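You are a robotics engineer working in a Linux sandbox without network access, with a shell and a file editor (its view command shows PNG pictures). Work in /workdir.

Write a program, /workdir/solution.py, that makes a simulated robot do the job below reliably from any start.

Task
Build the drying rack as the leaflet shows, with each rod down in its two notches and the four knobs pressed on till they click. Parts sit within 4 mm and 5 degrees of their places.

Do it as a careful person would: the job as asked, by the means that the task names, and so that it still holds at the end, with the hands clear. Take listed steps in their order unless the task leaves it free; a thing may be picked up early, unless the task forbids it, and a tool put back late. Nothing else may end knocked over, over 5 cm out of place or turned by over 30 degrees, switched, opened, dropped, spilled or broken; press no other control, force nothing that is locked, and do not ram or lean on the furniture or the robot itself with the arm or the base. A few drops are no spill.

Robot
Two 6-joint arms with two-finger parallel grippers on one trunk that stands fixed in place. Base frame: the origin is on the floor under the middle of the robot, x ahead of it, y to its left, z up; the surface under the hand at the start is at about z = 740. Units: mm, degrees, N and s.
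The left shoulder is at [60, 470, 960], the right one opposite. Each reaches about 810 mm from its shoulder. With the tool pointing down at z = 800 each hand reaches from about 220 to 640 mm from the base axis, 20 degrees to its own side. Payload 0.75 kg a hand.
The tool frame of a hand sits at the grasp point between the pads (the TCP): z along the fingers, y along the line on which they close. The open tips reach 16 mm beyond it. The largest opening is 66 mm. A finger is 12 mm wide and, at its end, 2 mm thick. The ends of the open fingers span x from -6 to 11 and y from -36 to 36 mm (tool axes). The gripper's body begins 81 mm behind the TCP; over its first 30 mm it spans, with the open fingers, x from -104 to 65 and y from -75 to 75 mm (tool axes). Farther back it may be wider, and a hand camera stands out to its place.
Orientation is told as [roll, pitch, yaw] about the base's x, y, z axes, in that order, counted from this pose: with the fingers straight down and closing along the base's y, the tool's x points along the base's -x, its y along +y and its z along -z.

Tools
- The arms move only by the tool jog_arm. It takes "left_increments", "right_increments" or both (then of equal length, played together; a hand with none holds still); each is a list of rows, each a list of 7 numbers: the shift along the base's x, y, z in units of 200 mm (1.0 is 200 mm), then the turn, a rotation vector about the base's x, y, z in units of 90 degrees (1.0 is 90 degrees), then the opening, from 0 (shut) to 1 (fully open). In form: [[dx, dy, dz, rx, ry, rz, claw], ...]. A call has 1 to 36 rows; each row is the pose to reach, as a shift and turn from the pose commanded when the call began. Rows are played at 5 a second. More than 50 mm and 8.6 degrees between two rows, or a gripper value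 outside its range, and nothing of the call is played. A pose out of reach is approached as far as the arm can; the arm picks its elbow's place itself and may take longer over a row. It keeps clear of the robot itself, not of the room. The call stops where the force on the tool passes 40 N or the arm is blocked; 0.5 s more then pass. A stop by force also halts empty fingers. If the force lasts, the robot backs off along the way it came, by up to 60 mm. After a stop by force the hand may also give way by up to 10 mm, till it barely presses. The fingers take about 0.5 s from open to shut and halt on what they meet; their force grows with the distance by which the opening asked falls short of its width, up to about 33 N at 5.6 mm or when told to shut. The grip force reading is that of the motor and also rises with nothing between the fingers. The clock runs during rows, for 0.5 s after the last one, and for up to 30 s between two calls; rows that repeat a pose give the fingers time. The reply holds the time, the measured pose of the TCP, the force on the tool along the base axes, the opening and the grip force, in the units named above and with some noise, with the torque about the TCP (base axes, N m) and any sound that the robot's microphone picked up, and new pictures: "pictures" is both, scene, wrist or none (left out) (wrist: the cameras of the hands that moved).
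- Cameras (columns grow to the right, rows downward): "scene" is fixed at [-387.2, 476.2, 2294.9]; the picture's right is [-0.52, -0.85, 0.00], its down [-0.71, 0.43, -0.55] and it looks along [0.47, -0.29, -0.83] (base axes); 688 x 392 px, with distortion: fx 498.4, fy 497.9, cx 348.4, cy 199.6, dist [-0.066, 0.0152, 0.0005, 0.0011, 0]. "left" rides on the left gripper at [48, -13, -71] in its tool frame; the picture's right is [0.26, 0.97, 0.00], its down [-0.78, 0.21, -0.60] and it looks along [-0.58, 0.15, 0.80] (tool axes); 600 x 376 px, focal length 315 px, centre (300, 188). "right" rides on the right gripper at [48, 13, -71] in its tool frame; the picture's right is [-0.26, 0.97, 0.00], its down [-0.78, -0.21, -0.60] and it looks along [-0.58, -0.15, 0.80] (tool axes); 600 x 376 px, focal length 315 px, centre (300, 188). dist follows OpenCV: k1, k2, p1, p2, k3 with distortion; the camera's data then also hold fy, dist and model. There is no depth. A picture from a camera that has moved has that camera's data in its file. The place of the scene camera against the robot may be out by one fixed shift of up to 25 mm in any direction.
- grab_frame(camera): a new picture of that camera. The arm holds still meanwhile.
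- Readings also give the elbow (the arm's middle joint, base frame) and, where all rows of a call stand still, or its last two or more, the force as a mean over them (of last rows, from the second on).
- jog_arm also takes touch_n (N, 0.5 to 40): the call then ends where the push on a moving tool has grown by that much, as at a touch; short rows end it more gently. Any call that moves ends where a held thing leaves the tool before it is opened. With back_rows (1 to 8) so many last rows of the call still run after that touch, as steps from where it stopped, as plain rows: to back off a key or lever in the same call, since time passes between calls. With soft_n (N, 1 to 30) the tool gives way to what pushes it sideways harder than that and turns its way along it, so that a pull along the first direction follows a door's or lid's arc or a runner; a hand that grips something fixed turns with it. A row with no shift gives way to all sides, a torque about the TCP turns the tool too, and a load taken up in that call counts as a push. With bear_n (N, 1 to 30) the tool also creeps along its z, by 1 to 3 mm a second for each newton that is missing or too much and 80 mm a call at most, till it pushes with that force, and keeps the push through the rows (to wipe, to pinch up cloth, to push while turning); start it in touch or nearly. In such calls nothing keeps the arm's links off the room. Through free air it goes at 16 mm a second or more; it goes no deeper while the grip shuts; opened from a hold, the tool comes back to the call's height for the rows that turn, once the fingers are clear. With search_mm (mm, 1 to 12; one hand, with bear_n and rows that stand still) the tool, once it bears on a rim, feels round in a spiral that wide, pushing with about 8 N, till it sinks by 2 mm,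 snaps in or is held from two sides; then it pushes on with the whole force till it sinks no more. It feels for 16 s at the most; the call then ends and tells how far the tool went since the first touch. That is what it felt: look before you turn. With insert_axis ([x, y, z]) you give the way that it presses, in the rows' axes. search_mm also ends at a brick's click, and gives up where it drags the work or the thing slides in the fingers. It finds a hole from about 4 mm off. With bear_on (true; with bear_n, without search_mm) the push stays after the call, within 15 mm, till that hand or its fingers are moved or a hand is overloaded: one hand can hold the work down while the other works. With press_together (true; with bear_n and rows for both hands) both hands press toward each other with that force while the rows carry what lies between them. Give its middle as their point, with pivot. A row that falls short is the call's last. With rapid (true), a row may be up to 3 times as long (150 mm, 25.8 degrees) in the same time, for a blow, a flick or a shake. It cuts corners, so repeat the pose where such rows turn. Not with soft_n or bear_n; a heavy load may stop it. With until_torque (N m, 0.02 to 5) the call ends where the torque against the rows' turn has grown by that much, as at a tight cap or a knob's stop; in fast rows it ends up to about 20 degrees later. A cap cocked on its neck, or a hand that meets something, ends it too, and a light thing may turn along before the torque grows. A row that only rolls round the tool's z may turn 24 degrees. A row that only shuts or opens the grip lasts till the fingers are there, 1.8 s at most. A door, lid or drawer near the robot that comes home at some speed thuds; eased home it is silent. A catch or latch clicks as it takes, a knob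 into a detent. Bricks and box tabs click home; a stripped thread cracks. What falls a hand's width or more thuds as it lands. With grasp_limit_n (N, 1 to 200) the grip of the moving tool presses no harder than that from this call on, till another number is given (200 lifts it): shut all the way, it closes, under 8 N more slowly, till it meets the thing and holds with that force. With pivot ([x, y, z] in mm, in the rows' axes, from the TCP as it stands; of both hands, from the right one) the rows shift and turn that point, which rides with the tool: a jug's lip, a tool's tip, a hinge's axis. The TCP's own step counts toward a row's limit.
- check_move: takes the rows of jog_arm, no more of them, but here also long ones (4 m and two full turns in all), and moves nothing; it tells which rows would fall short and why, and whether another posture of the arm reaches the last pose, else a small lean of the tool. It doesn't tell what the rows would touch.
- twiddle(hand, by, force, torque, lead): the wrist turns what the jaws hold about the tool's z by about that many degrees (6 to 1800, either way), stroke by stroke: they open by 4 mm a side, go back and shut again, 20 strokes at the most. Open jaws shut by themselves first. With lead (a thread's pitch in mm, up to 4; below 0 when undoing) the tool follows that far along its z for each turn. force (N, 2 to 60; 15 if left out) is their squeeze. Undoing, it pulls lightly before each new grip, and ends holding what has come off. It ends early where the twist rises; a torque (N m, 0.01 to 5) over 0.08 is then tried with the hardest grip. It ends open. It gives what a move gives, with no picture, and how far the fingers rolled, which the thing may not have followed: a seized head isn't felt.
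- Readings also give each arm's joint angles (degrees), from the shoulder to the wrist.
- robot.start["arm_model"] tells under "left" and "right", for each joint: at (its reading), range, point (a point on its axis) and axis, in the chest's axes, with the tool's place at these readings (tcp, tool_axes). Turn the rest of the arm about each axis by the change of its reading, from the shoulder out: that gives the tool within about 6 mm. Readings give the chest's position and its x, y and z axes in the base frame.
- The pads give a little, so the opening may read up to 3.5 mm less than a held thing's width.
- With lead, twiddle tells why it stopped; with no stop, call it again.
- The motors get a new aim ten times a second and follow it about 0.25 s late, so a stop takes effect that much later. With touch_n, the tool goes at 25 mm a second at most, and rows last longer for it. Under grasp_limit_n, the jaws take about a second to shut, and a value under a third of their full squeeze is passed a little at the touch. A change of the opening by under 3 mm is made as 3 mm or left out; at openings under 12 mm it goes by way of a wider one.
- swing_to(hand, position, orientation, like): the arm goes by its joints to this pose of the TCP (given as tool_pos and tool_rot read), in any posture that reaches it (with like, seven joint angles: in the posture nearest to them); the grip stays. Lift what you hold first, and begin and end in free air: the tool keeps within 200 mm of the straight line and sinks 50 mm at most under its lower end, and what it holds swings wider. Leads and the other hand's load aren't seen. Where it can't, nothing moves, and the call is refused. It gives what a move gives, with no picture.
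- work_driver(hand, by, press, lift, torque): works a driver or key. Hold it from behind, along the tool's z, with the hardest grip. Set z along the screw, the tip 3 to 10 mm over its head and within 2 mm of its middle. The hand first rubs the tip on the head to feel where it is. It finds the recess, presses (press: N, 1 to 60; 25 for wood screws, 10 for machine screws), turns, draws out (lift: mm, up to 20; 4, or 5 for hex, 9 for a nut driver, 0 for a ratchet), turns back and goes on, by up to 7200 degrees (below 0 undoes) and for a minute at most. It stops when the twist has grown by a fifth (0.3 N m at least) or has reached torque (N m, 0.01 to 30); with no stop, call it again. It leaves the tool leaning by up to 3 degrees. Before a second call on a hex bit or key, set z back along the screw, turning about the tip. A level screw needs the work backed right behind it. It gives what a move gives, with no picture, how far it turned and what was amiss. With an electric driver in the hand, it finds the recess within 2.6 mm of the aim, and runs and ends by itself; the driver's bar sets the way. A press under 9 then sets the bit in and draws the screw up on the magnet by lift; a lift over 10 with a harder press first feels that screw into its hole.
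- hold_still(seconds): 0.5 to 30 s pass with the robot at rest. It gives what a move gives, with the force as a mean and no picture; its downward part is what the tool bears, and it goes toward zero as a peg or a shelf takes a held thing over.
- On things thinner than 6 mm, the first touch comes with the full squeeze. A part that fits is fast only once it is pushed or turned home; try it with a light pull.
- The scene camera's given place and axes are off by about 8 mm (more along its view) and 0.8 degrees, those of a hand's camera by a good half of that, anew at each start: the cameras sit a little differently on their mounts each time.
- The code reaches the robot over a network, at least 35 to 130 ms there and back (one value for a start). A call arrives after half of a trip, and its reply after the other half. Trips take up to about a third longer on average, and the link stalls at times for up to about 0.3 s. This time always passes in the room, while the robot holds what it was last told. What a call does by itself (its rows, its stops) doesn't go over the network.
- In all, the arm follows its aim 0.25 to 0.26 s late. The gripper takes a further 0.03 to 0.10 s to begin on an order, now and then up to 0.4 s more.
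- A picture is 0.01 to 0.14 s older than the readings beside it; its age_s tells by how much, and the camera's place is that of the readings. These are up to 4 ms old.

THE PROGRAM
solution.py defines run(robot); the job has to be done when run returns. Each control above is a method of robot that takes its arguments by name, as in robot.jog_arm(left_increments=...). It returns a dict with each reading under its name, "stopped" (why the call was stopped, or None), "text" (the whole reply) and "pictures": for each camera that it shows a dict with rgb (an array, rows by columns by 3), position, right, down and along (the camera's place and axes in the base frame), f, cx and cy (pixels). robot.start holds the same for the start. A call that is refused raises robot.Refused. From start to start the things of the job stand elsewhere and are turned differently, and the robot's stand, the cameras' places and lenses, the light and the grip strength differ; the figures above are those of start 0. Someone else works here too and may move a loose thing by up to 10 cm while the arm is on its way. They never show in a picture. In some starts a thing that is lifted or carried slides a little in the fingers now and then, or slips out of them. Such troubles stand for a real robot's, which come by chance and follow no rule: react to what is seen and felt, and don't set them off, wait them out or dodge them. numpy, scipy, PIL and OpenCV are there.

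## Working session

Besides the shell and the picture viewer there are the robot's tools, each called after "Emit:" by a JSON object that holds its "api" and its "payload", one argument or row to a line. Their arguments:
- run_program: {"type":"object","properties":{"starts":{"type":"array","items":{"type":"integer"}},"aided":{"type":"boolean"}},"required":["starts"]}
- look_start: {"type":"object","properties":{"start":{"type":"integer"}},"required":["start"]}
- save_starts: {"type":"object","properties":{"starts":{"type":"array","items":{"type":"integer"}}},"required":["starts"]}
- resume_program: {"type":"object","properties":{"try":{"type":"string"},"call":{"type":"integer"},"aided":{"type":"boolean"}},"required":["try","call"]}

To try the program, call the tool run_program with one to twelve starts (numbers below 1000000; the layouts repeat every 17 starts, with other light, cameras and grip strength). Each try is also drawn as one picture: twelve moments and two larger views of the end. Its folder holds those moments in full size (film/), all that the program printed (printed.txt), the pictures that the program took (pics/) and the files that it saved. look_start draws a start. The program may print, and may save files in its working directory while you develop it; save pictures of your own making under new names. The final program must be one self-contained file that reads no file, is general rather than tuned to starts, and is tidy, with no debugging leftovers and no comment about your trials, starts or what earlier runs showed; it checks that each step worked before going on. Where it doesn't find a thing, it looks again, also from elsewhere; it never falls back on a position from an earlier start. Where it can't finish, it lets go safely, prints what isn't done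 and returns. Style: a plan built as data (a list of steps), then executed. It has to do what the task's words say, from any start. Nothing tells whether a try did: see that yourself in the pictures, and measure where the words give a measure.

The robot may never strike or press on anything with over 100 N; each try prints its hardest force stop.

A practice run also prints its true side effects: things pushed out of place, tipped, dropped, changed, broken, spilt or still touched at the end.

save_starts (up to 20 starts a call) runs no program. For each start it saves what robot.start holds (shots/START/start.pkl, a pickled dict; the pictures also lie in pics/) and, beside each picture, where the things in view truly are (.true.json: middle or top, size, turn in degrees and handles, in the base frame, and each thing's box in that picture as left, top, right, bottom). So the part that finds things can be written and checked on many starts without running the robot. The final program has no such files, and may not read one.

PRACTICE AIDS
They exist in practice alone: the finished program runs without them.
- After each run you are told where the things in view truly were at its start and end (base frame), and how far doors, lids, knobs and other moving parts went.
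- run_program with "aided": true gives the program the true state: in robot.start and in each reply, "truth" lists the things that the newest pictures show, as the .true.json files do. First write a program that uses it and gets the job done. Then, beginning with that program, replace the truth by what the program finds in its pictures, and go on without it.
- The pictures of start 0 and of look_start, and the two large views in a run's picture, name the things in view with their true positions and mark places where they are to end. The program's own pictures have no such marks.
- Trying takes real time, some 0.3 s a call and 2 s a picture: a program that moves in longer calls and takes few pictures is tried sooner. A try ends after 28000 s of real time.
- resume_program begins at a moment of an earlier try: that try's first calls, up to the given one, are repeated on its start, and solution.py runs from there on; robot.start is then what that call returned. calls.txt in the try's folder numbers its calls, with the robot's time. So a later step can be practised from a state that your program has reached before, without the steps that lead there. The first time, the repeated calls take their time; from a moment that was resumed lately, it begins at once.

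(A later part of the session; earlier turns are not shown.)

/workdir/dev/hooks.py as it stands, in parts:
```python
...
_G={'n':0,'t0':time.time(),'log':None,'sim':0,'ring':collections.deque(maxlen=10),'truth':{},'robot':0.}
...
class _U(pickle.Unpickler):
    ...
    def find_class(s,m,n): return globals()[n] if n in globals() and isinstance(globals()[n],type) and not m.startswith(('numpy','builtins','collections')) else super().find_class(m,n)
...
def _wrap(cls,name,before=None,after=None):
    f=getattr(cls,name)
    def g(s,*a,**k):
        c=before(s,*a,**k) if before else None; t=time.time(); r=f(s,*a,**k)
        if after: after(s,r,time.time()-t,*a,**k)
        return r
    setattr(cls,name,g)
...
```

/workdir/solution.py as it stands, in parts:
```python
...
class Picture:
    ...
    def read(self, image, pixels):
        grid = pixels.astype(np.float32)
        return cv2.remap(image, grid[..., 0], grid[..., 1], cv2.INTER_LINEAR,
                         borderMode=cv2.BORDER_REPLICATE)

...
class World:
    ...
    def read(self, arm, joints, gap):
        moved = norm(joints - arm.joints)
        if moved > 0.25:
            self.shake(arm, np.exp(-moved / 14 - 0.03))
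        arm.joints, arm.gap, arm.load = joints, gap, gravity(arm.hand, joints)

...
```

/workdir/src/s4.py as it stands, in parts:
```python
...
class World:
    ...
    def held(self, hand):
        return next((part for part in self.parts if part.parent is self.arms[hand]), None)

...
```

```bash
cd /workdir; cat src/s9.py dev/hooks.py dev/build.py dev/dbg.py
```

```text
from s8 import *


# ---------------------------------------------------------------- the plan

Step = namedtuple("Step", "action shape spot hand")
CORNERS = ((1, -1), (-1, -1), (1, 1), (-1, 1))
HAND_AT = {1: "left", -1: "right"}

PLAN = ([Step("lay out", KNOB, count, "right") for count in (1, 2)]
        + [Step("fit", POST, corner, HAND_AT[corner[1]]) for corner in CORNERS]
        + [Step("fit", RAIL, side, HAND_AT[side]) for side in (-1, 1)]
        + [Step("fit", KNOB, corner, HAND_AT[corner[1]]) for corner in CORNERS]
        + [Step("fit", ROD, notch, "right") for notch in RAIL.NOTCHES[::-1]])


class Builder:
    """Carries out the steps of the plan and checks each."""

    def __init__(self, robot):
        self.world = World()
        self.planner = Planner(self.world)
        self.driver = Driver(robot, self.world, self.planner)
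        self.scout = Scout(self.world, self.planner, self.driver)
        self.handler = Handler(self.world, self.planner, self.driver, self.scout)
        self.fitted = {}

    def seat(self, shape, spot):
        """The frame of a part in its place, and the points where it goes in."""
        base = self.world.base.frame

        def fitted(shape, spot):
            return self.world.frame(self.fitted[shape, spot])

        if shape is POST:
            socket = BASE.SOCKETS[spot]
            return base @ pose(socket + Z * (BASE.TOP + POST.length / 2)), [place(base, socket + Z * BASE.RIM)]
        if shape is KNOB:
            tip = place(fitted(POST, spot), Z * POST.length / 2)
            return pose(tip + Z * 0.4, base[:3, :3]), [tip]
        if shape is RAIL:
            tips = [place(fitted(POST, (end, spot)), Z * POST.length / 2) for end in (-1, 1)]
            return pose(np.mean(tips, axis=0) - Z * 20, turn(Z * bearing(tips[1] - tips[0]))), tips
        rails = [fitted(RAIL, side) for side in (-1, 1)]
        notches = [place(rail, (spot * np.sign(rail[:3, 0] @ base[:3, 0]), 0, 4.8)) for rail in rails]
        return along(notches[1] - notches[0], np.mean(notches, axis=0)), [notch + 5 * Z for notch in notches]

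    def laid_out(self):
        base = inverse(self.world.base.frame)
        return [knob for knob in self.world.loose(KNOB) if place(base, origin(knob.frame))[1] < -BASE.length / 2]

    def lay_out(self, step):
        """Brings a knob over to the right hand's side while the way across the base is free."""
        handler, base = self.handler, inverse(self.world.base.frame)
        spots = handler.free_spots(lambda spot: abs(norm(spot - SHOULDER[step.hand]) - 480)
                                   if place(base, spot)[1] < -220 else np.inf, tray=False)
        if not spots:
            raise Mishap("there is no free place on the table")
        goals = np.concatenate([spun(KNOB, pose(spot + Z * KNOB.length / 2)) for spot in spots[:3]])
        handler.fetch(KNOB, step.hand, goals, lambda knob: knob not in self.laid_out())
        handler.set_down(step.hand, goals)

    def fit(self, step):
        world, driver, handler, hand = self.world, self.driver, self.handler, step.hand
        fitting = FITTINGS[step.shape]

        def seat():
            return self.seat(step.shape, step.spot)

        def tool_for(height):
            goal = aligned(step.shape, world.frame(part), seat()[0])
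            return shifted(goal, Z * height) @ inverse(part.frame)

        part = handler.fetch(step.shape, hand, alike(step.shape, seat()[0]))
        handler.carry(hand, alike(step.shape, seat()[0]), fitting.depth + HOVER)
        for _ in range(3):
            targets = [point + Z * height for point in seat()[1] for height in (2, HOVER + 2, HOVER + 14)]
            handler.watch(part, targets, 2, fitting.depth + HOVER)
            for height in (6, 4, 3):
                mouth = place(part.frame @ inverse(aligned(step.shape, world.frame(part), seat()[0])),
                              np.mean(seat()[1], axis=0) - Z * fitting.depth)
                driver.settle(hand, tool_for(fitting.depth + height), 0.4, mouth)
                self.scout.look(OTHER[hand])
                if height < 6 and norm((place(tool_for(0), mouth) - place(driver.tool(hand), mouth))[:2]) < 0.6:
                    break
            if handler.lower(hand, seat()[0], fitting) < 2.5:
                break
            driver.slide(hand, tool_for(fitting.depth + HOVER), 4.0)
            world.loosen(world.base, world.play(world.base) / 16)
            handler.check_grip(hand)
        else:
            raise Mishap(f"the {step.shape.name} does not go in")
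        handler.let_go(hand, world.base)
        self.fitted[step.shape, step.spot] = part
        self.scout.look(OTHER[hand])
        self.scout.look(hand)
        for hand in (OTHER[hand], hand):
            self.scout.rest(hand)

    def done(self, step):
        if step.action == "lay out":
            return len(self.laid_out()) >= step.spot
        return (step.shape, step.spot) in self.fitted

    def carry_out(self, step):
        {"lay out": self.lay_out, "fit": self.fit}[step.action](step)


def run(robot):
    builder = Builder(robot)
    builder.scout.get_bearings()
    builder.scout.survey(PARTS)
    for step in PLAN:
        if not builder.done(step):
            builder.carry_out(step)
# ======== practice hooks
import sys,time,pickle,os,faulthandler,traceback,io,types,collections
sys.path.insert(0,'/workdir/dev')
import dbg
CONFIG={'steps':None,'resume':None,'limit':3000}
_S=types.SimpleNamespace(**{k:v for k,v in globals().items()})
_G={'n':0,'t0':time.time(),'log':None,'sim':0,'ring':collections.deque(maxlen=10),'truth':{},'robot':0.}
_SH={s.name:s for s in (BASE,LEAFLET,POST,RAIL,KNOB,ROD)}
def L(*a):
    if _G['log'] is None: _G['log']=open('dev.txt','w')
    print(f"[{_G['n']} {time.time()-_G['t0']:.0f}s]",*a,file=_G['log'],flush=True)
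class _P(pickle.Pickler):
    def persistent_id(s,o):
        if any(o is v for v in _SH.values()): return o.name
        if o is _G.get('rob'): return 'robot'
class _U(pickle.Unpickler):
    def persistent_load(s,p): return _G.get('rob') if p=='robot' else _SH[p]
    def find_class(s,m,n): return globals()[n] if n in globals() and isinstance(globals()[n],type) and not m.startswith(('numpy','builtins','collections')) else super().find_class(m,n)
def _dumps(o): b=io.BytesIO(); _P(b).dump(o); return b.getvalue()
def _load(f): return _U(open(f,'rb')).load()
def _f(v): return np.array2string(np.asarray(v,float),precision=1,suppress_small=True,max_line_width=200)
def _wrap(cls,name,before=None,after=None):
    f=getattr(cls,name)
    def g(s,*a,**k):
        c=before(s,*a,**k) if before else None; t=time.time(); r=f(s,*a,**k)
        if after: after(s,r,time.time()-t,*a,**k)
        return r
    setattr(cls,name,g)
def _call(s,r,dt,control,**k):
    _G['n']+=1; _G['robot']+=dt
    if time.time()-_G['t0']>CONFIG['limit']-60: raise SystemError('time limit')
    for t in r.get('truth',[]) or []: pass
    if r.get('truth'): _G['truth']=r['truth']
    if control=='grab_frame': _G['ring'].append((_G['n'],k['camera'],_dumps(s.world),r['pictures'][k['camera']])); return
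    _G['sim']=r['time_s']; _G['last']=r; h=k.get('hand') or ('left' if 'left_increments' in k else 'right')
    extra=[l for l in r['text'].split('\n') if not l.startswith(('left','right','chest','time_s','stops so far'))]
    L(f"  {control[:3]} {h[0]} {len(k.get(h+'_increments',[]))}r",_f(origin(s.tool(h))),'F',_f(r[h+'_contact_force']),'gap',r[h+'_finger_gap'],f'push {s.push[h]:.0f}' if s.push[h] else '',*extra)
_wrap(Driver,'call',None,_call)
def _look(s,r,dt,name):
    pic,m=r; w=s.world; txt=' '.join(f'{b.shape.name[:3]}{w.bodies.index(b)-7}:{v:.2f}' for b,v in m.items())
    L(f'  look {name}',txt)
    for h in HANDS:
        p=w.held(h)
        if p in m: L('    held',_f(origin(p.frame)),_f(p.frame[:3,:3]@p.shape.axis*57.3),'sd vs base',_f(np.sqrt(w.uncertainty(p,w.base).diagonal())))
    os.makedirs('ov',exist_ok=True); cv2.imwrite(f"ov/{_G['n']:04d}.jpg",dbg.overlay(_S,w,pic,f"{_G['n']} {name[0]} {txt}"),[1,88])
_wrap(Driver,'look',None,_look)
_wrap(Driver,'travel',None,lambda s,r,dt,h,g,*a: L(f' travel {h} {r}',_f(g),'err',_f(s.world.arms[h].posture()-g),f'{dt:.1f}s'))
_wrap(Driver,'settle',None,lambda s,r,dt,h,g,tol=.5,point=(0,0,0): L(f' settle {h} miss',_f(place(g,point)-place(s.tool(h),point)),_f(step_to(s.tool(h),g)[3:])))
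_wrap(World,'find_parts',None,lambda s,r,dt,*a: L(f' found {dt:.1f}s',*[f"\n     {p.shape.name}{s.bodies.index(p)-7} {_f(origin(p.frame))} {_f(p.frame[:3,2]*10)}" for p in r]))
_wrap(World,'forget',lambda s,p: L(' FORGET',p.shape.name,s.bodies.index(p)-7))
_wrap(Handler,'take',lambda s,h,p,c: L(f'TAKE {h} {p.shape.name}{s.world.bodies.index(p)-7} cost {c.cost:.1f} q',_f(c.joints),'part',_f(origin(s.world.frame(p))),_f(s.world.frame(p)[:3,2]*10)))
_wrap(Handler,'lower',lambda s,h,seat,f: L('LOWER',_f(step_to(seat,aligned(s.world.held(h).shape,seat,s.world.frame(s.world.held(h))))[:3])),lambda s,r,dt,*a: L(f'LOWERED left {r:.1f}'))
_wrap(Scout,'study_knob',None,lambda s,r,dt,k: L('STUDIED',_f(origin(k.frame)),_f(k.frame[:3,2]*10)))
def _init(s,*a):
    Exception.__init__(s,*a); L('MISHAP',*a); print('mishap at',_G['n'],*a)
    pickle.dump(list(_G['ring']),open(f"ring{_G['n']}.pkl",'wb'))
Mishap.__init__=_init
def _save(b):
    lens={h:(p.rgb,p.tones,p.classes,p.hiding,p.scene) for h,p in b.planner.lenses.items()}
    for p in b.planner.lenses.values(): p.rgb=p.tones=p.classes=p.hiding=p.scene=None
    open(f"state{_G['n']}.pkl",'wb').write(_dumps(b))
    for h,p in b.planner.lenses.items(): p.rgb,p.tones,p.classes,p.hiding,p.scene=lens[h]
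def _report(b):
    w=b.world
    for (sh,spot),p in b.fitted.items():
        f=inverse(w.base.frame)@w.frame(p); L('   fitted',sh.name,spot,_f(origin(f)),_f(f[:3,:3]@sh.axis*57.3))
def _step(s,st):
    _save(s); L('STEP',PLAN.index(st),st.action,st.shape.name,st.spot,'base',_f(origin(s.world.base.frame)),f"sim {_G['sim']:.0f} robot {_G['robot']:.0f}s")
_wrap(Builder,'carry_out',_step,lambda s,r,dt,st:_report(s))
_run=run
def run(robot):
    faulthandler.dump_traceback_later(CONFIG['limit'],exit=True,file=open('watchdog.txt','w')); _G['rob']=robot; _G['t0']=time.time()
    try:
        if CONFIG['resume']:
            b=_load(CONFIG['resume']); _G['n']=int(CONFIG['resume'].split('state')[-1][:-4]); b.driver.take_in(robot.start)
        else:
            b=Builder(robot); b.scout.get_bearings(); b.scout.survey(PARTS)
            for h,a in b.world.arms.items(): L(h,_f(a.errors[:6]),_f(origin(b.world.cameras[h].frame)))
        _G['b']=b
        for i in CONFIG['steps'] or range(len(PLAN)):
            if not b.done(PLAN[i]): b.carry_out(PLAN[i])
        _save(b)
    except Exception:
        L(traceback.format_exc()); print(traceback.format_exc()[-600:])
    print('calls',_G['n'],'real',round(time.time()-_G['t0']),'robot',round(_G['robot']),'sim',_G['sim'])
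    faulthandler.cancel_dump_traceback_later()
# python3 build.py [final] : concatenates src/s*.py (+ dev hooks) into solution.py
import sys,re,glob
out=''
for f in sorted(glob.glob('/workdir/src/s[0-9].py')):
    out+=re.sub(r'^from s\d import \*\n','',open(f).read(),flags=re.M)
if 'final' not in sys.argv: out+='\n\n'+open('/workdir/dev/hooks.py').read()+'\nCONFIG.update('+(sys.argv[1] if len(sys.argv)>1 else '{}')+')\n'
open('/workdir/solution.py','w').write(out); compile(out,'s','exec'); print(len(out.split('\n')),'lines')
import sys; sys.path.insert(0,'/workdir/src')
import numpy as np, cv2, pickle, time
np.set_printoptions(suppress=True,precision=2,linewidth=200)
def overlay(S,world,pic,text='',sc=1,extra=()):
    im=pic.rgb[:,:,::-1].copy(); im[pic.free==0]=im[pic.free==0]*.6+np.array([50,0,0])
    if sc!=1: im=cv2.resize(im,None,fx=sc,fy=sc,interpolation=cv2.INTER_CUBIC)
    for b,sh,f in [(b,b.shape,world.frame(b)) for b in world.known()]+[(None,s,f) for s,f in extra]:
        s=pic.sight(sh,f,b)
        for u,v in (pic.pixels(S.place(f,s.point))+.5)*sc-.5: cv2.circle(im,(int(round(u*4)),int(round(v*4))),3,(255,0,255) if sh.tone!=1 else (0,0,255),-1,cv2.LINE_AA,2)
    cv2.putText(im,text,(4,14),0,.45,(0,255,255),1,cv2.LINE_AA)
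    return im
def mont(ims,cols,out,sc=1):
    h=max(i.shape[0] for i in ims); w=max(i.shape[1] for i in ims)
    ims=[cv2.copyMakeBorder(i,0,h-i.shape[0],0,w-i.shape[1],0) for i in ims]
    while len(ims)%cols: ims.append(ims[0]*0)
    m=np.vstack([np.hstack(ims[k:k+cols]) for k in range(0,len(ims),cols)])
    if sc!=1: m=cv2.resize(m,None,fx=sc,fy=sc,interpolation=cv2.INTER_AREA if sc<1 else cv2.INTER_CUBIC)
    cv2.imwrite(out,m)
def feed(S,w,r):
    for h in S.HANDS:
        q=np.array(r[h+'_joint angles'])[S.READ_JOINTS]*np.array([-S.SIDE[h],1,1,-S.SIDE[h],1,-S.SIDE[h]])
        T=S.pose(r[h+'_tool_pos'],S.Rotation.from_euler('xyz',r[h+'_tool_rot'],degrees=True).as_matrix()@S.TOOL_DOWN)
        Jm=S.jacobian(h,q); q=q+np.linalg.solve(Jm.T@Jm+np.eye(6)*.5,Jm.T@S.step_to(S.tool_at(h,q),T))
        w.read(w.arms[h],q,r[h+'_finger_gap'])
```

Emit:
{"api": "run_program", "payload": {
  "starts": [0,3,7]
}}

```text
start 0: the program ran to its end; ended at 2 s after 2 calls; force stops 0; side effects: none; picture: runs/009_start0/film.png
truly, at the start (base frame, mm): rack base middle [397.0, -33.0, 760.0], turned -90.0 degrees; rack post middle [355.0, 349.0, 756.0], turned -90.0 degrees; rack post middle [355.0, 299.0, 756.0], turned -90.0 degrees; rack post middle [355.0, 249.0, 756.0], turned -90.0 degrees; rack post middle [355.0, 199.0, 756.0], turned -90.0 degrees; notched rail middle [485.0, 275.0, 758.0], turned 0.0 degrees; notched rail middle [533.0, 275.0, 758.0], turned 0.0 degrees; drying rod middle [425.0, -238.0, 754.0], turned -90.0 degrees; drying rod middle [425.0, -282.0, 754.0], turned -90.0 degrees; drying rod middle [425.0, -326.0, 754.0], turned -90.0 degrees; drying rod middle [425.0, -370.0, 754.0], turned -90.0 degrees; drying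 rod middle [425.0, -414.0, 754.0], turned -90.0 degrees; post knob middle [627.0, 367.0, 750.0], turned -128.0 degrees; post knob middle [613.0, 278.0, 751.0], turned -77.0 degrees; post knob middle [744.0, 233.0, 750.0], turned -59.0 degrees; post knob middle [641.0, 217.0, 750.0], turned 175.0 degrees
truly, at the end (base frame, mm): rack base middle [397.0, -33.0, 760.0], turned -90.0 degrees; rack post middle [355.0, 349.0, 756.0], turned -90.0 degrees; rack post middle [355.0, 299.0, 756.0], turned -90.0 degrees; rack post middle [355.0, 249.0, 756.0], turned -90.0 degrees; rack post middle [355.0, 199.0, 756.0], turned -90.0 degrees; notched rail middle [485.0, 275.0, 758.0], turned 0.0 degrees; notched rail middle [533.0, 275.0, 758.0], turned 0.0 degrees; drying rod middle [425.0, -238.0, 754.0], turned -90.0 degrees; drying rod middle [425.0, -282.0, 754.0], turned -90.0 degrees; drying rod middle [425.0, -326.0, 754.0], turned -90.0 degrees; drying rod middle [425.0, -370.0, 754.0], turned -90.0 degrees; drying rod middle [425.0, -414.0, 754.0], turned -90.0 degrees; post knob middle [627.0, 367.0, 750.0], turned -128.0 degrees; post knob middle [613.0, 278.0, 751.0], turned -77.0 degrees; post knob middle [744.0, 233.0, 750.0], turned -59.0 degrees; post knob middle [641.0, 217.0, 750.0], turned 175.0 degrees
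if after: after(s,r,time.time()-t,*a,**k)
              ~~~~~^^^^^^^^^^^^^^^^^^^^^^^^^^
  File "solution.py", line 2021, in _call
    if control=='grab_frame': _G['ring'].append((_G['n'],k['camera'],_dumps(s.world),r['pictures'][k['camera']])); return
                                                                     ~~~~~~^^^^^^^^^
  File "solution.py", line 2006, in _dumps
    def _dumps(o): b=io.BytesIO(); _P(b).dump(o); return b.getvalue()
                                   ~~~~~~~~~~^^^
_pickle.PicklingError: Can't pickle <class '<run_path>.World'>: import of module '<run_path>' failed

calls 2 real 2 robot 2 sim 1.6

start 3: the program ran to its end; ended at 1 s after 2 calls; force stops 0; side effects: none; picture: runs/009_start3/film.png
truly, at the start (base frame, mm): rack base middle [390.0, 12.0, 760.0], turned -88.0 degrees; rack post middle [305.0, 399.0, 756.0], turned -90.0 degrees; rack post middle [305.0, 349.0, 756.0], turned -90.0 degrees; rack post middle [305.0, 299.0, 756.0], turned -90.0 degrees; rack post middle [305.0, 249.0, 756.0], turned -90.0 degrees; notched rail middle [435.0, 325.0, 758.0], turned 0.0 degrees; notched rail middle [483.0, 325.0, 758.0], turned 0.0 degrees; drying rod middle [375.0, -188.0, 754.0], turned -90.0 degrees; drying rod middle [375.0, -232.0, 754.0], turned -90.0 degrees; drying rod middle [375.0, -276.0, 754.0], turned -90.0 degrees; drying rod middle [375.0, -320.0, 754.0], turned -90.0 degrees; drying rod middle [375.0, -364.0, 754.0], turned -90.0 degrees; post knob middle [543.0, 402.0, 758.0], turned -16.0 degrees; post knob middle [590.0, 298.0, 750.0], turned -117.0 degrees; post knob middle [566.0, 354.0, 750.0], turned 152.0 degrees; post knob middle [682.0, 318.0, 750.0], turned 39.0 degrees
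truly, at the end (base frame, mm): rack base middle [390.0, 12.0, 760.0], turned -88.0 degrees; rack post middle [305.0, 399.0, 756.0], turned -90.0 degrees; rack post middle [305.0, 349.0, 756.0], turned -90.0 degrees; rack post middle [305.0, 299.0, 756.0], turned -90.0 degrees; rack post middle [305.0, 249.0, 756.0], turned -90.0 degrees; notched rail middle [435.0, 325.0, 758.0], turned 0.0 degrees; notched rail middle [483.0, 325.0, 758.0], turned 0.0 degrees; drying rod middle [375.0, -188.0, 754.0], turned -90.0 degrees; drying rod middle [375.0, -232.0, 754.0], turned -90.0 degrees; drying rod middle [375.0, -276.0, 754.0], turned -90.0 degrees; drying rod middle [375.0, -320.0, 754.0], turned -90.0 degrees; drying rod middle [375.0, -364.0, 754.0], turned -90.0 degrees; post knob middle [543.0, 402.0, 758.0], turned -16.0 degrees; post knob middle [590.0, 298.0, 750.0], turned -117.0 degrees; post knob middle [566.0, 354.0, 750.0], turned 152.0 degrees; post knob middle [682.0, 318.0, 750.0], turned 39.0 degrees
if after: after(s,r,time.time()-t,*a,**k)
              ~~~~~^^^^^^^^^^^^^^^^^^^^^^^^^^
  File "solution.py", line 2021, in _call
    if control=='grab_frame': _G['ring'].append((_G['n'],k['camera'],_dumps(s.world),r['pictures'][k['camera']])); return
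                                                                     ~~~~~~^^^^^^^^^
  File "solution.py", line 2006, in _dumps
    def _dumps(o): b=io.BytesIO(); _P(b).dump(o); return b.getvalue()
                                   ~~~~~~~~~~^^^
_pickle.PicklingError: Can't pickle <class '<run_path>.World'>: import of module '<run_path>' failed

calls 2 real 1 robot 1 sim 1.2

start 7: the program ran to its end; ended at 2 s after 2 calls; force stops 0; side effects: none; picture: runs/009_start7/film.png
truly, at the start (base frame, mm): rack base middle [370.0, -90.0, 760.0], turned -89.0 degrees; rack post middle [305.0, 299.0, 756.0], turned -90.0 degrees; rack post middle [305.0, 249.0, 756.0], turned -90.0 degrees; rack post middle [305.0, 199.0, 756.0], turned -90.0 degrees; rack post middle [305.0, 149.0, 756.0], turned -90.0 degrees; notched rail middle [435.0, 225.0, 758.0], turned 0.0 degrees; notched rail middle [483.0, 225.0, 758.0], turned 0.0 degrees; drying rod middle [375.0, -288.0, 754.0], turned -90.0 degrees; drying rod middle [375.0, -332.0, 754.0], turned -90.0 degrees; drying rod middle [375.0, -376.0, 754.0], turned -90.0 degrees; drying rod middle [375.0, -420.0, 754.0], turned -90.0 degrees; drying rod middle [375.0, -464.0, 754.0], turned -90.0 degrees; post knob middle [619.0, 327.0, 750.0], turned 65.0 degrees; post knob middle [608.0, 242.0, 750.0], turned 109.0 degrees; post knob middle [566.0, 248.0, 750.0], turned 6.0 degrees; post knob middle [535.0, 315.0, 758.0], turned -154.0 degrees
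truly, at the end (base frame, mm): rack base middle [370.0, -90.0, 760.0], turned -89.0 degrees; rack post middle [305.0, 299.0, 756.0], turned -90.0 degrees; rack post middle [305.0, 249.0, 756.0], turned -90.0 degrees; rack post middle [305.0, 199.0, 756.0], turned -90.0 degrees; rack post middle [305.0, 149.0, 756.0], turned -90.0 degrees; notched rail middle [435.0, 225.0, 758.0], turned 0.0 degrees; notched rail middle [483.0, 225.0, 758.0], turned 0.0 degrees; drying rod middle [375.0, -288.0, 754.0], turned -90.0 degrees; drying rod middle [375.0, -332.0, 754.0], turned -90.0 degrees; drying rod middle [375.0, -376.0, 754.0], turned -90.0 degrees; drying rod middle [375.0, -420.0, 754.0], turned -90.0 degrees; drying rod middle [375.0, -464.0, 754.0], turned -90.0 degrees; post knob middle [619.0, 327.0, 750.0], turned 65.0 degrees; post knob middle [608.0, 242.0, 750.0], turned 109.0 degrees; post knob middle [566.0, 248.0, 750.0], turned 6.0 degrees; post knob middle [535.0, 315.0, 758.0], turned -154.0 degrees
if after: after(s,r,time.time()-t,*a,**k)
              ~~~~~^^^^^^^^^^^^^^^^^^^^^^^^^^
  File "solution.py", line 2021, in _call
    if control=='grab_frame': _G['ring'].append((_G['n'],k['camera'],_dumps(s.world),r['pictures'][k['camera']])); return
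                                                                     ~~~~~~^^^^^^^^^
  File "solution.py", line 2006, in _dumps
    def _dumps(o): b=io.BytesIO(); _P(b).dump(o); return b.getvalue()
                                   ~~~~~~~~~~^^^
_pickle.PicklingError: Can't pickle <class '<run_path>.World'>: import of module '<run_path>' failed

calls 2 real 2 robot 2 sim 1.5
```

```bash
ls /workdir/runs | tail -5
```

```text
007_start7
008_start0
009_start0
009_start3
009_start7
```

```bash
cd /workdir; python3 - <<'E'
s=open('dev/hooks.py').read()
s=s.replace("_G={'n':0","_m=types.ModuleType('sol'); sys.modules['sol']=_m\nfor _k,_v in list(globals().items()):\n    if isinstance(_v,type) and _v.__module__==__name__: _v.__module__='sol'; setattr(_m,_k,_v)\n_G={'n':0",1)
s=s.replace("    def find_class(s,m,n): return globals()[n] if n in globals() and isinstance(globals()[n],type) and not m.startswith(('numpy','builtins','collections')) else super().find_class(m,n)\n","")
open('dev/hooks.py','w').write(s)
E
python3 dev/build.py "{'steps':[4,5],'limit':1500}"; python3 -c "
import runpy
g=runpy.run_path('solution.py'); w=g['World'](); print(len(g['_dumps'](w)))"
```

```text
2078 lines
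228205
```

Emit:
{"api": "run_program", "payload": {
  "starts": [0,7]
}}

```text
start 0: the program ran to its end; ended at 378 s after 184 calls; force stops 0; side effects: none; picture: runs/010_start0/film.png
truly, at the start (base frame, mm): rack base middle [397.0, -33.0, 760.0], turned -90.0 degrees; rack post middle [355.0, 349.0, 756.0], turned -90.0 degrees; rack post middle [355.0, 299.0, 756.0], turned -90.0 degrees; rack post middle [355.0, 249.0, 756.0], turned -90.0 degrees; rack post middle [355.0, 199.0, 756.0], turned -90.0 degrees; notched rail middle [485.0, 275.0, 758.0], turned 0.0 degrees; notched rail middle [533.0, 275.0, 758.0], turned 0.0 degrees; drying rod middle [425.0, -238.0, 754.0], turned -90.0 degrees; drying rod middle [425.0, -282.0, 754.0], turned -90.0 degrees; drying rod middle [425.0, -326.0, 754.0], turned -90.0 degrees; drying rod middle [425.0, -370.0, 754.0], turned -90.0 degrees; drying rod middle [425.0, -414.0, 754.0], turned -90.0 degrees; post knob middle [627.0, 367.0, 750.0], turned -128.0 degrees; post knob middle [613.0, 278.0, 751.0], turned -77.0 degrees; post knob middle [744.0, 233.0, 750.0], turned -59.0 degrees; post knob middle [641.0, 217.0, 750.0], turned 175.0 degrees
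truly, at the end (base frame, mm): rack base middle [397.0, -33.0, 760.0], turned -90.0 degrees; rack post middle [487.0, 97.0, 853.0], turned -126.0 degrees; rack post middle [307.0, 97.0, 853.0], turned -141.0 degrees; rack post middle [355.0, 248.0, 756.0], turned -90.0 degrees; rack post middle [355.0, 198.0, 756.0], turned -90.0 degrees; notched rail middle [485.0, 275.0, 758.0], turned 0.0 degrees; notched rail middle [533.0, 275.0, 758.0], turned 0.0 degrees; drying rod middle [425.0, -238.0, 754.0], turned -90.0 degrees; drying rod middle [425.0, -282.0, 754.0], turned -90.0 degrees; drying rod middle [425.0, -326.0, 754.0], turned -90.0 degrees; drying rod middle [425.0, -370.0, 754.0], turned -90.0 degrees; drying rod middle [425.0, -414.0, 754.0], turned -90.0 degrees; post knob middle [627.0, 367.0, 750.0], turned -128.0 degrees; post knob middle [613.0, 278.0, 751.0], turned -77.0 degrees; post knob middle [744.0, 233.0, 750.0], turned -59.0 degrees; post knob middle [641.0, 217.0, 750.0], turned 175.0 degrees
calls 184 real 413 robot 370 sim 377.5

start 7: the program ran to its end; ended at 358 s after 185 calls; force stops 0; side effects: none; picture: runs/010_start7/film.png
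truly, at the start (base frame, mm): rack base middle [370.0, -90.0, 760.0], turned -89.0 degrees; rack post middle [305.0, 299.0, 756.0], turned -90.0 degrees; rack post middle [305.0, 249.0, 756.0], turned -90.0 degrees; rack post middle [305.0, 199.0, 756.0], turned -90.0 degrees; rack post middle [305.0, 149.0, 756.0], turned -90.0 degrees; notched rail middle [435.0, 225.0, 758.0], turned 0.0 degrees; notched rail middle [483.0, 225.0, 758.0], turned 0.0 degrees; drying rod middle [375.0, -288.0, 754.0], turned -90.0 degrees; drying rod middle [375.0, -332.0, 754.0], turned -90.0 degrees; drying rod middle [375.0, -376.0, 754.0], turned -90.0 degrees; drying rod middle [375.0, -420.0, 754.0], turned -90.0 degrees; drying rod middle [375.0, -464.0, 754.0], turned -90.0 degrees; post knob middle [619.0, 327.0, 750.0], turned 65.0 degrees; post knob middle [608.0, 242.0, 750.0], turned 109.0 degrees; post knob middle [566.0, 248.0, 750.0], turned 6.0 degrees; post knob middle [535.0, 315.0, 758.0], turned -154.0 degrees
truly, at the end (base frame, mm): rack base middle [370.0, -90.0, 760.0], turned -89.0 degrees; rack post middle [277.0, 38.0, 853.0], turned -140.0 degrees; rack post middle [457.0, 42.0, 853.0], turned -127.0 degrees; rack post middle [305.0, 199.0, 756.0], turned -90.0 degrees; rack post middle [305.0, 149.0, 756.0], turned -90.0 degrees; notched rail middle [435.0, 225.0, 758.0], turned 0.0 degrees; notched rail middle [483.0, 225.0, 758.0], turned 0.0 degrees; drying rod middle [375.0, -288.0, 754.0], turned -90.0 degrees; drying rod middle [375.0, -332.0, 754.0], turned -90.0 degrees; drying rod middle [375.0, -376.0, 754.0], turned -90.0 degrees; drying rod middle [375.0, -420.0, 754.0], turned -90.0 degrees; drying rod middle [375.0, -464.0,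 754.0], turned -90.0 degrees; post knob middle [619.0, 327.0, 750.0], turned 65.0 degrees; post knob middle [608.0, 242.0, 750.0], turned 109.0 degrees; post knob middle [566.0, 248.0, 750.0], turned 6.0 degrees; post knob middle [535.0, 315.0, 758.0], turned -154.0 degrees
calls 185 real 400 robot 359 sim 357.5
```

```bash
cd /workdir; grep -n "found" -A8 runs/010_start0/dev.txt | head -50; sed -n '/STEP 4/,/STEP 5/p' runs/010_start0/dev.txt | cut -c1-220
```

```text
89:[61 140s]  found 28.1s 
90-     rail4 [534.5 278.3 758.1] [-0.1  0.  10. ] 
91-     post0 [356.2 301.3 758.1] [10.  0.  0.] 
92-     post1 [356.3 251.4 758.7] [10.   0.   0.1] 
93-     post2 [356.3 351.3 758. ] [10.  0. -0.] 
94-     rail5 [486.3 278.3 758.6] [ 0.2  0.  10. ] 
95-     post3 [356.3 201.7 757.8] [10.   0.   0.1] 
96-     knob6 [642.1 220.1 751.5] [-0.4  0.2 10. ] 
97-     knob7 [744.7 236.8 750.8] [-0.1 -0.  10. ] 
--
129:[80 191s]  found 7.3s 
130-     rod10 [ 430.3 -410.1  755.6] [10.  0. -0.] 
131-     rod11 [ 429.8 -366.2  755.8] [10.  0. -0.] 
132-     rod12 [ 429.4 -322.2  755.5] [10.   0.1  0. ] 
133-     rod13 [ 428.9 -278.3  755.3] [10.   0.1  0. ] 
134-     rod14 [ 428.5 -234.2  754.8] [10.   0.1  0. ]
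135-[81 201s]   jog r 30r [ 332.1 -470.4 1091.6] F [ 1.9 -0.4  0.6] gap 66.0 
136-[81 201s]  travel right True [  0. -28. 112.   0.  78.   0.] err [-0.1  0.2  0.3  0.1 -0.2  0.1] 9.3s
137-[81 201s] left [-0.8  0.4 -0.7  2.9  0.3 -0.2] [ 50.7 -13.  -72.4]
[81 201s] STEP 4 fit post (1, 1) base [399.9 -30.  740. ] sim 206 robot 160s
[81 201s] TAKE left post2 cost 0.0 q [-21.2  21.3 125.7  -0.2  33.2 -22. ] part [356.  351.1 756.8] [10.   0.2 -0.1]
[82 202s]   jog l 3r [ 329.1  472.4 1093.9] F [-1.  -1.1 -0.3] gap 29.9 
[83 204s]   jog l 12r [365.7 348.9 812.5] F [-0.1  1.   1. ] gap 29.9 
[83 204s]  travel left True [-21.2  14.  124.8  -0.2  41.5 -22.1] err [-0.4 -0.1 -0.2  0.2 -0.1 -0.5] 2.2s
[84 205s]   look left pos0:1.00 pos1:1.00 pos2:1.00 rai4:0.97 rai5:0.99 kno8:1.00
[85 206s]   jog l 6r [363.1 350.6 782.6] F [0.9 0.5 1.6] gap 29.9 
[85 206s]  settle left miss [ 1.5  0.6 -0.2] [ 0.  -0.2 -0.2]
[86 207s]   look left pos0:0.97 pos1:0.75 pos2:1.00 rai5:0.99
[87 208s]   jog l 5r [363.7 351.4 767.4] F [ 0.4 -0.3  1.7] gap 29.9 
[88 211s]   jog l 4r [363.4 353.3 764.8] F [-1.8  0.2  1.1] gap 29.9 
[89 212s]   jog l 4r [364.6 352.  765.9] F [ 0.  -1.  -1.9] gap 29.9 
[89 212s]  settle left miss [ 0.  -0.7  0.2] [ 0.1 -0.1  0.2]
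[90 213s]   look left pos0:0.71 pos2:0.97 rai5:1.00
[90 213s]  settle left miss [ 0.2 -0.4  0.1] [ 0.1 -0.2  0.2]
[91 215s]   jog l 3r [365.2 351.6 765.9] F [ 0.6 -0.3 -0.5] gap 14.5 
[92 218s]   jog l 8r [366.9 349.2 806.4] F [ 0.6  0.7 -3.9] gap 14.5 
[93 219s]   look left pos0:1.00 pos1:1.00 pos2:1.00 rai4:1.00 rai5:1.00 kno8:1.00
[93 219s]     held [ 8.8 -0.2  9.9] [-57.3   0.2   0. ] sd vs base [1.4 0.5 1.1 0.9 1.5 0.4]
[94 225s]   jog l 21r [479.4 105.6 906.4] F [-0.5 -0.1  1.5] gap 14.5 
[94 225s]  travel left True [-38.4  34.4 118.1   7.1 -62.7  -3.1] err [-0.4  0.1  0.1 -0.1 -0.  -0. ] 5.8s
[95 226s]   jog l 4r [480.4 106.9 900.4] F [-2.6  1.4  2.3] gap 14.5 
[96 227s]   look left pos2:0.92
[96 227s]     held [ 7.8 -0.2 10.9] [-57.3  -0.   -0.6] sd vs base [0.9 0.8 1.3 0.3 0.3 1. ]
[97 235s]   jog r 21r [473.7  47.7 839.9] F [-2.8 -3.1  1.4] gap 66.0 
[97 235s]  travel right True [ 42.4  52.3  62.4  53.8  38.8 -84.6] err [ 0.2 -0.6  0.9  0.3 -0.3 -0.4] 8.2s
[98 236s]   look right bas-2:0.94 pos0:0.97 pos1:0.91 pos2:0.94 pos3:0.71 rai4:0.98 rai5:0.87 kno6:0.98 kno7:0.94 kno8:0.96 kno9:0.84
[98 236s]     held [ 8.4 -0.3  9.9] [-57.3   0.   -0.3] sd vs base [0.3 0.7 0.4 0.2 0.1 1. ]
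[99 275s]   jog r 27r [400.   46.7 850. ] F [ 1.6  2.  -1.4] gap 66.0 
[99 275s]  travel right True [ 64.9  43.2  96.4  43.9 -39.6  90.2] err [-0.1  0.1  0.1 -0.4 -0.   0.3] 38.9s
[100 276s]   look right bas-2:0.98 lea-1:1.00 pos2:1.00 rai4:0.89 rai5:1.00 kno6:1.00 kno7:1.00
[100 276s]     held [ 8.4 -0.3  9.9] [-57.3  -0.   -0.3] sd vs base [0.3 0.3 0.2 0.1 0.1 1. ]
[101 278s]   jog l 5r [484.  107.5 890.8] F [-2.7  0.8  1.6] gap 14.5 
[102 279s]   jog l 4r [484.2 108.2 890.3] F [ 1.5 -0.1  0.1] gap 14.5 
[103 280s]   jog l 4r [483.3 109.1 888. ] F [ 2.3 -1.3 -3.6] gap 14.5 
[104 282s]   jog l 4r [482.  107.1 890.1] F [ 0.7 -0.7 -3.4] gap 14.5 
[105 283s]   jog l 4r [482.6 106.9 889.1] F [-1.1  1.5  1.4] gap 14.5 
[106 284s]   jog l 4r [482.7 107.1 887.9] F [ 2.7 -1.3 -3.3] gap 14.5 
[106 284s]  settle left miss [0.2 0.1 1.8] [-0.2 -0.3  0.1]
[107 285s]   look right bas-2:0.97 lea-1:1.00 pos2:0.95 rai4:0.91 rai5:1.00 kno6:0.94 kno7:0.96
[107 285s]     held [ 8.5 -0.3  9.8] [-57.3  -0.   -0.2] sd vs base [0.4 0.3 0.3 0.1 0.2 1. ]
[108 286s]   jog l 4r [483.6 108.6 886.6] F [ 0.6 -0.3  0.7] gap 14.5 
[109 288s]   jog l 4r [482.1 107.6 888.5] F [ 1.6 -1.3 -3.2] gap 14.5 
[110 289s]   jog l 4r [482.6 106.4 889.2] F [-2.2  0.7  1.6] gap 14.5 
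[111 290s]   jog l 4r [484.1 108.  887.8] F [ 2.5 -1.1 -3.1] gap 14.5 
[112 291s]   jog l 4r [482.2 109.3 889.5] F [ 0.4 -1.  -2.1] gap 14.5 
[113 293s]   jog l 4r [482.8 107.5 889. ] F [-1.2  0.8  2.4] gap 14.5 
[113 293s]  settle left miss [-0.7  0.2 -1.4] [ 0.1  0.2 -0.1]
[114 293s]   look right bas-2:0.99 lea-1:1.00 pos2:0.97 rai4:0.89 rai5:1.00 kno6:0.94 kno7:0.96
[114 293s]     held [ 8.5 -0.3  9.7] [-57.3  -0.   -0.2] sd vs base [0.4 0.3 0.4 0.1 0.2 1. ]
[114 293s] LOWER [ 0.2  0.2 27.2]
[115 295s]   jog l 6r [481.6 107.7 881.8] F [-1.5  0.8  2.3] gap 14.5 
[116 297s]   jog l 7r [482.8 108.3 874.5] F [-1.4  1.2  2.1] gap 14.5 
[117 300s]   jog l 7r [482.1 108.5 869.4] F [-1.3 -0.4  1.6] gap 14.5 
[118 302s]   jog l 7r [481.6 109.4 863. ] F [-2.   1.2  2.8] gap 14.5 
[119 303s]   jog l 4r [481.5 109.5 862.1] F [-0.7 -0.4  2.8] gap 14.5 
[120 305s]   jog l 6r [481.4 109.3 861.8] F [ 0.2 -1.1  6.3] gap 14.5 push 6
[121 307s]   jog l 6r [481.7 109.4 861.7] F [-1.5  0.8  8. ] gap 14.5 push 12
[122 310s]   jog l 8r [481.9 109.2 862.4] F [-2.   0.5  1. ] gap 14.5 
[122 310s] LOWERED left -0.1
[123 311s]   jog l 3r [481.9 109.1 862.3] F [-0.4  1.1 -0.2] gap 29.7 
[124 314s]   jog l 9r [450.2 140.9 860. ] F [ 2.  -1.7 -3.5] gap 29.7 
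[125 314s]   look right bas-2:0.98 lea-1:1.00 pos2:1.00 rai4:1.00 rai5:1.00 kno6:1.00 kno7:0.93
[126 315s]   look left pos2:0.97
[127 318s]   jog r 22r [ 331.8 -472.2 1092.7] F [ 2.5 -0.6  1.3] gap 66.0 
[127 318s]  travel right True [  0. -28. 112.   0.  78.   0.] err [-0.4  0.1  0.1 -0.  -0.  -0.4] 3.5s
[128 321s]   jog l 20r [ 330.9  466.5 1094.5] F [ 1.1 -1.5 -1.6] gap 29.7 
[128 321s]  travel left True [  0. -28. 112.   0.  78.   0.] err [-0.8 -0.3  0.2  0.1 -0.1 -0.8] 2.9s
[128 321s]    fitted post (1, 1) [ 90.3 130.1 112.7] [ 0.   0.  57.3]
[128 321s] STEP 5 fit post (-1, 1) base [400.1 -30.3 740. ] sim 286 robot 279s
```

View /workdir/runs/010_start0/film.png

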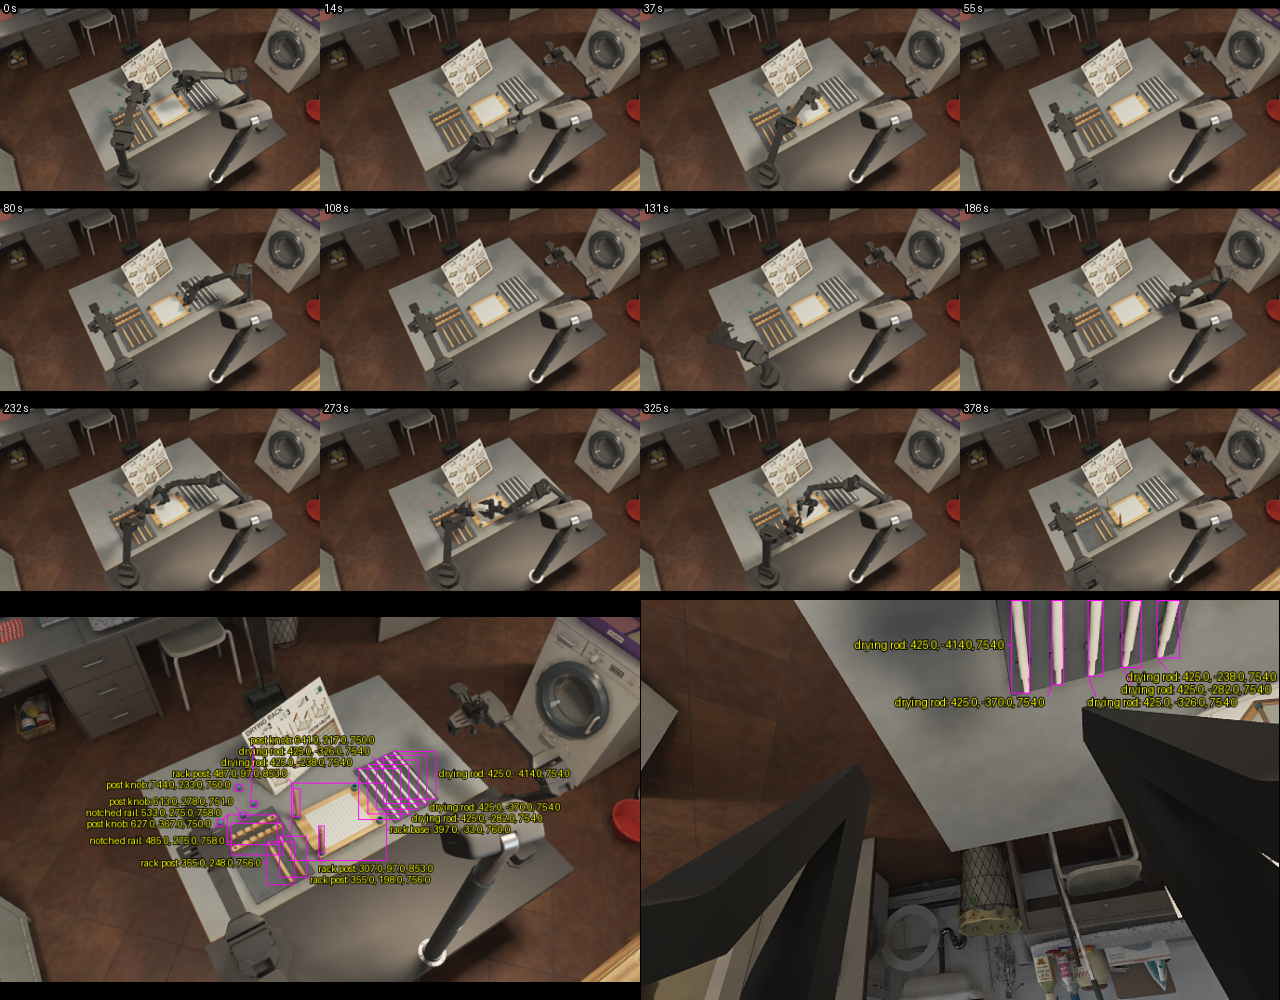

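```bash
cd /workdir; python3 - <<'E'
s=open('dev/hooks.py').read()
s=s.replace("def _look(s,r,dt,name):","""def _play0(s,h,aims): _G['j0']=(s.world.arms[h].joints.copy(),None if s.aim[h] is None else s.aim[h].copy(),_G['sim'])
def _play1(s,r,dt,h,aims):
    with open('joints.pkl','ab') as f: pickle.dump((_G['n'],h,_G['j0'],np.array(aims),s.world.arms[h].joints.copy(),s.push[h],bool(s.world.held(h)),_G['sim'],dt,_G['last'][h+'_contact_force']),f)
_wrap(Driver,'play',_play0,_play1)
def _look(s,r,dt,name):""",1)
open('dev/hooks.py','w').write(s)
E
python3 dev/build.py "{'limit':2400}"; sed -n 2,8p runs/010_start0/calls.txt | cut -c1-200; sed -n 97,102p runs/010_start0/calls.txt | cut -c1-200
```

```text
2082 lines
2 1.7 s grab_frame
3 3.6 s swing_to
4 3.7 s grab_frame
5 3.9 s grab_frame
6 4.4 s grab_frame
7 8.9 s jog_arm
8 9.0 s grab_frame
97 232.3 s jog_arm
98 232.4 s grab_frame
99 238.6 s jog_arm
100 238.7 s grab_frame
101 240.4 s jog_arm
102 241.8 s jog_arm
```

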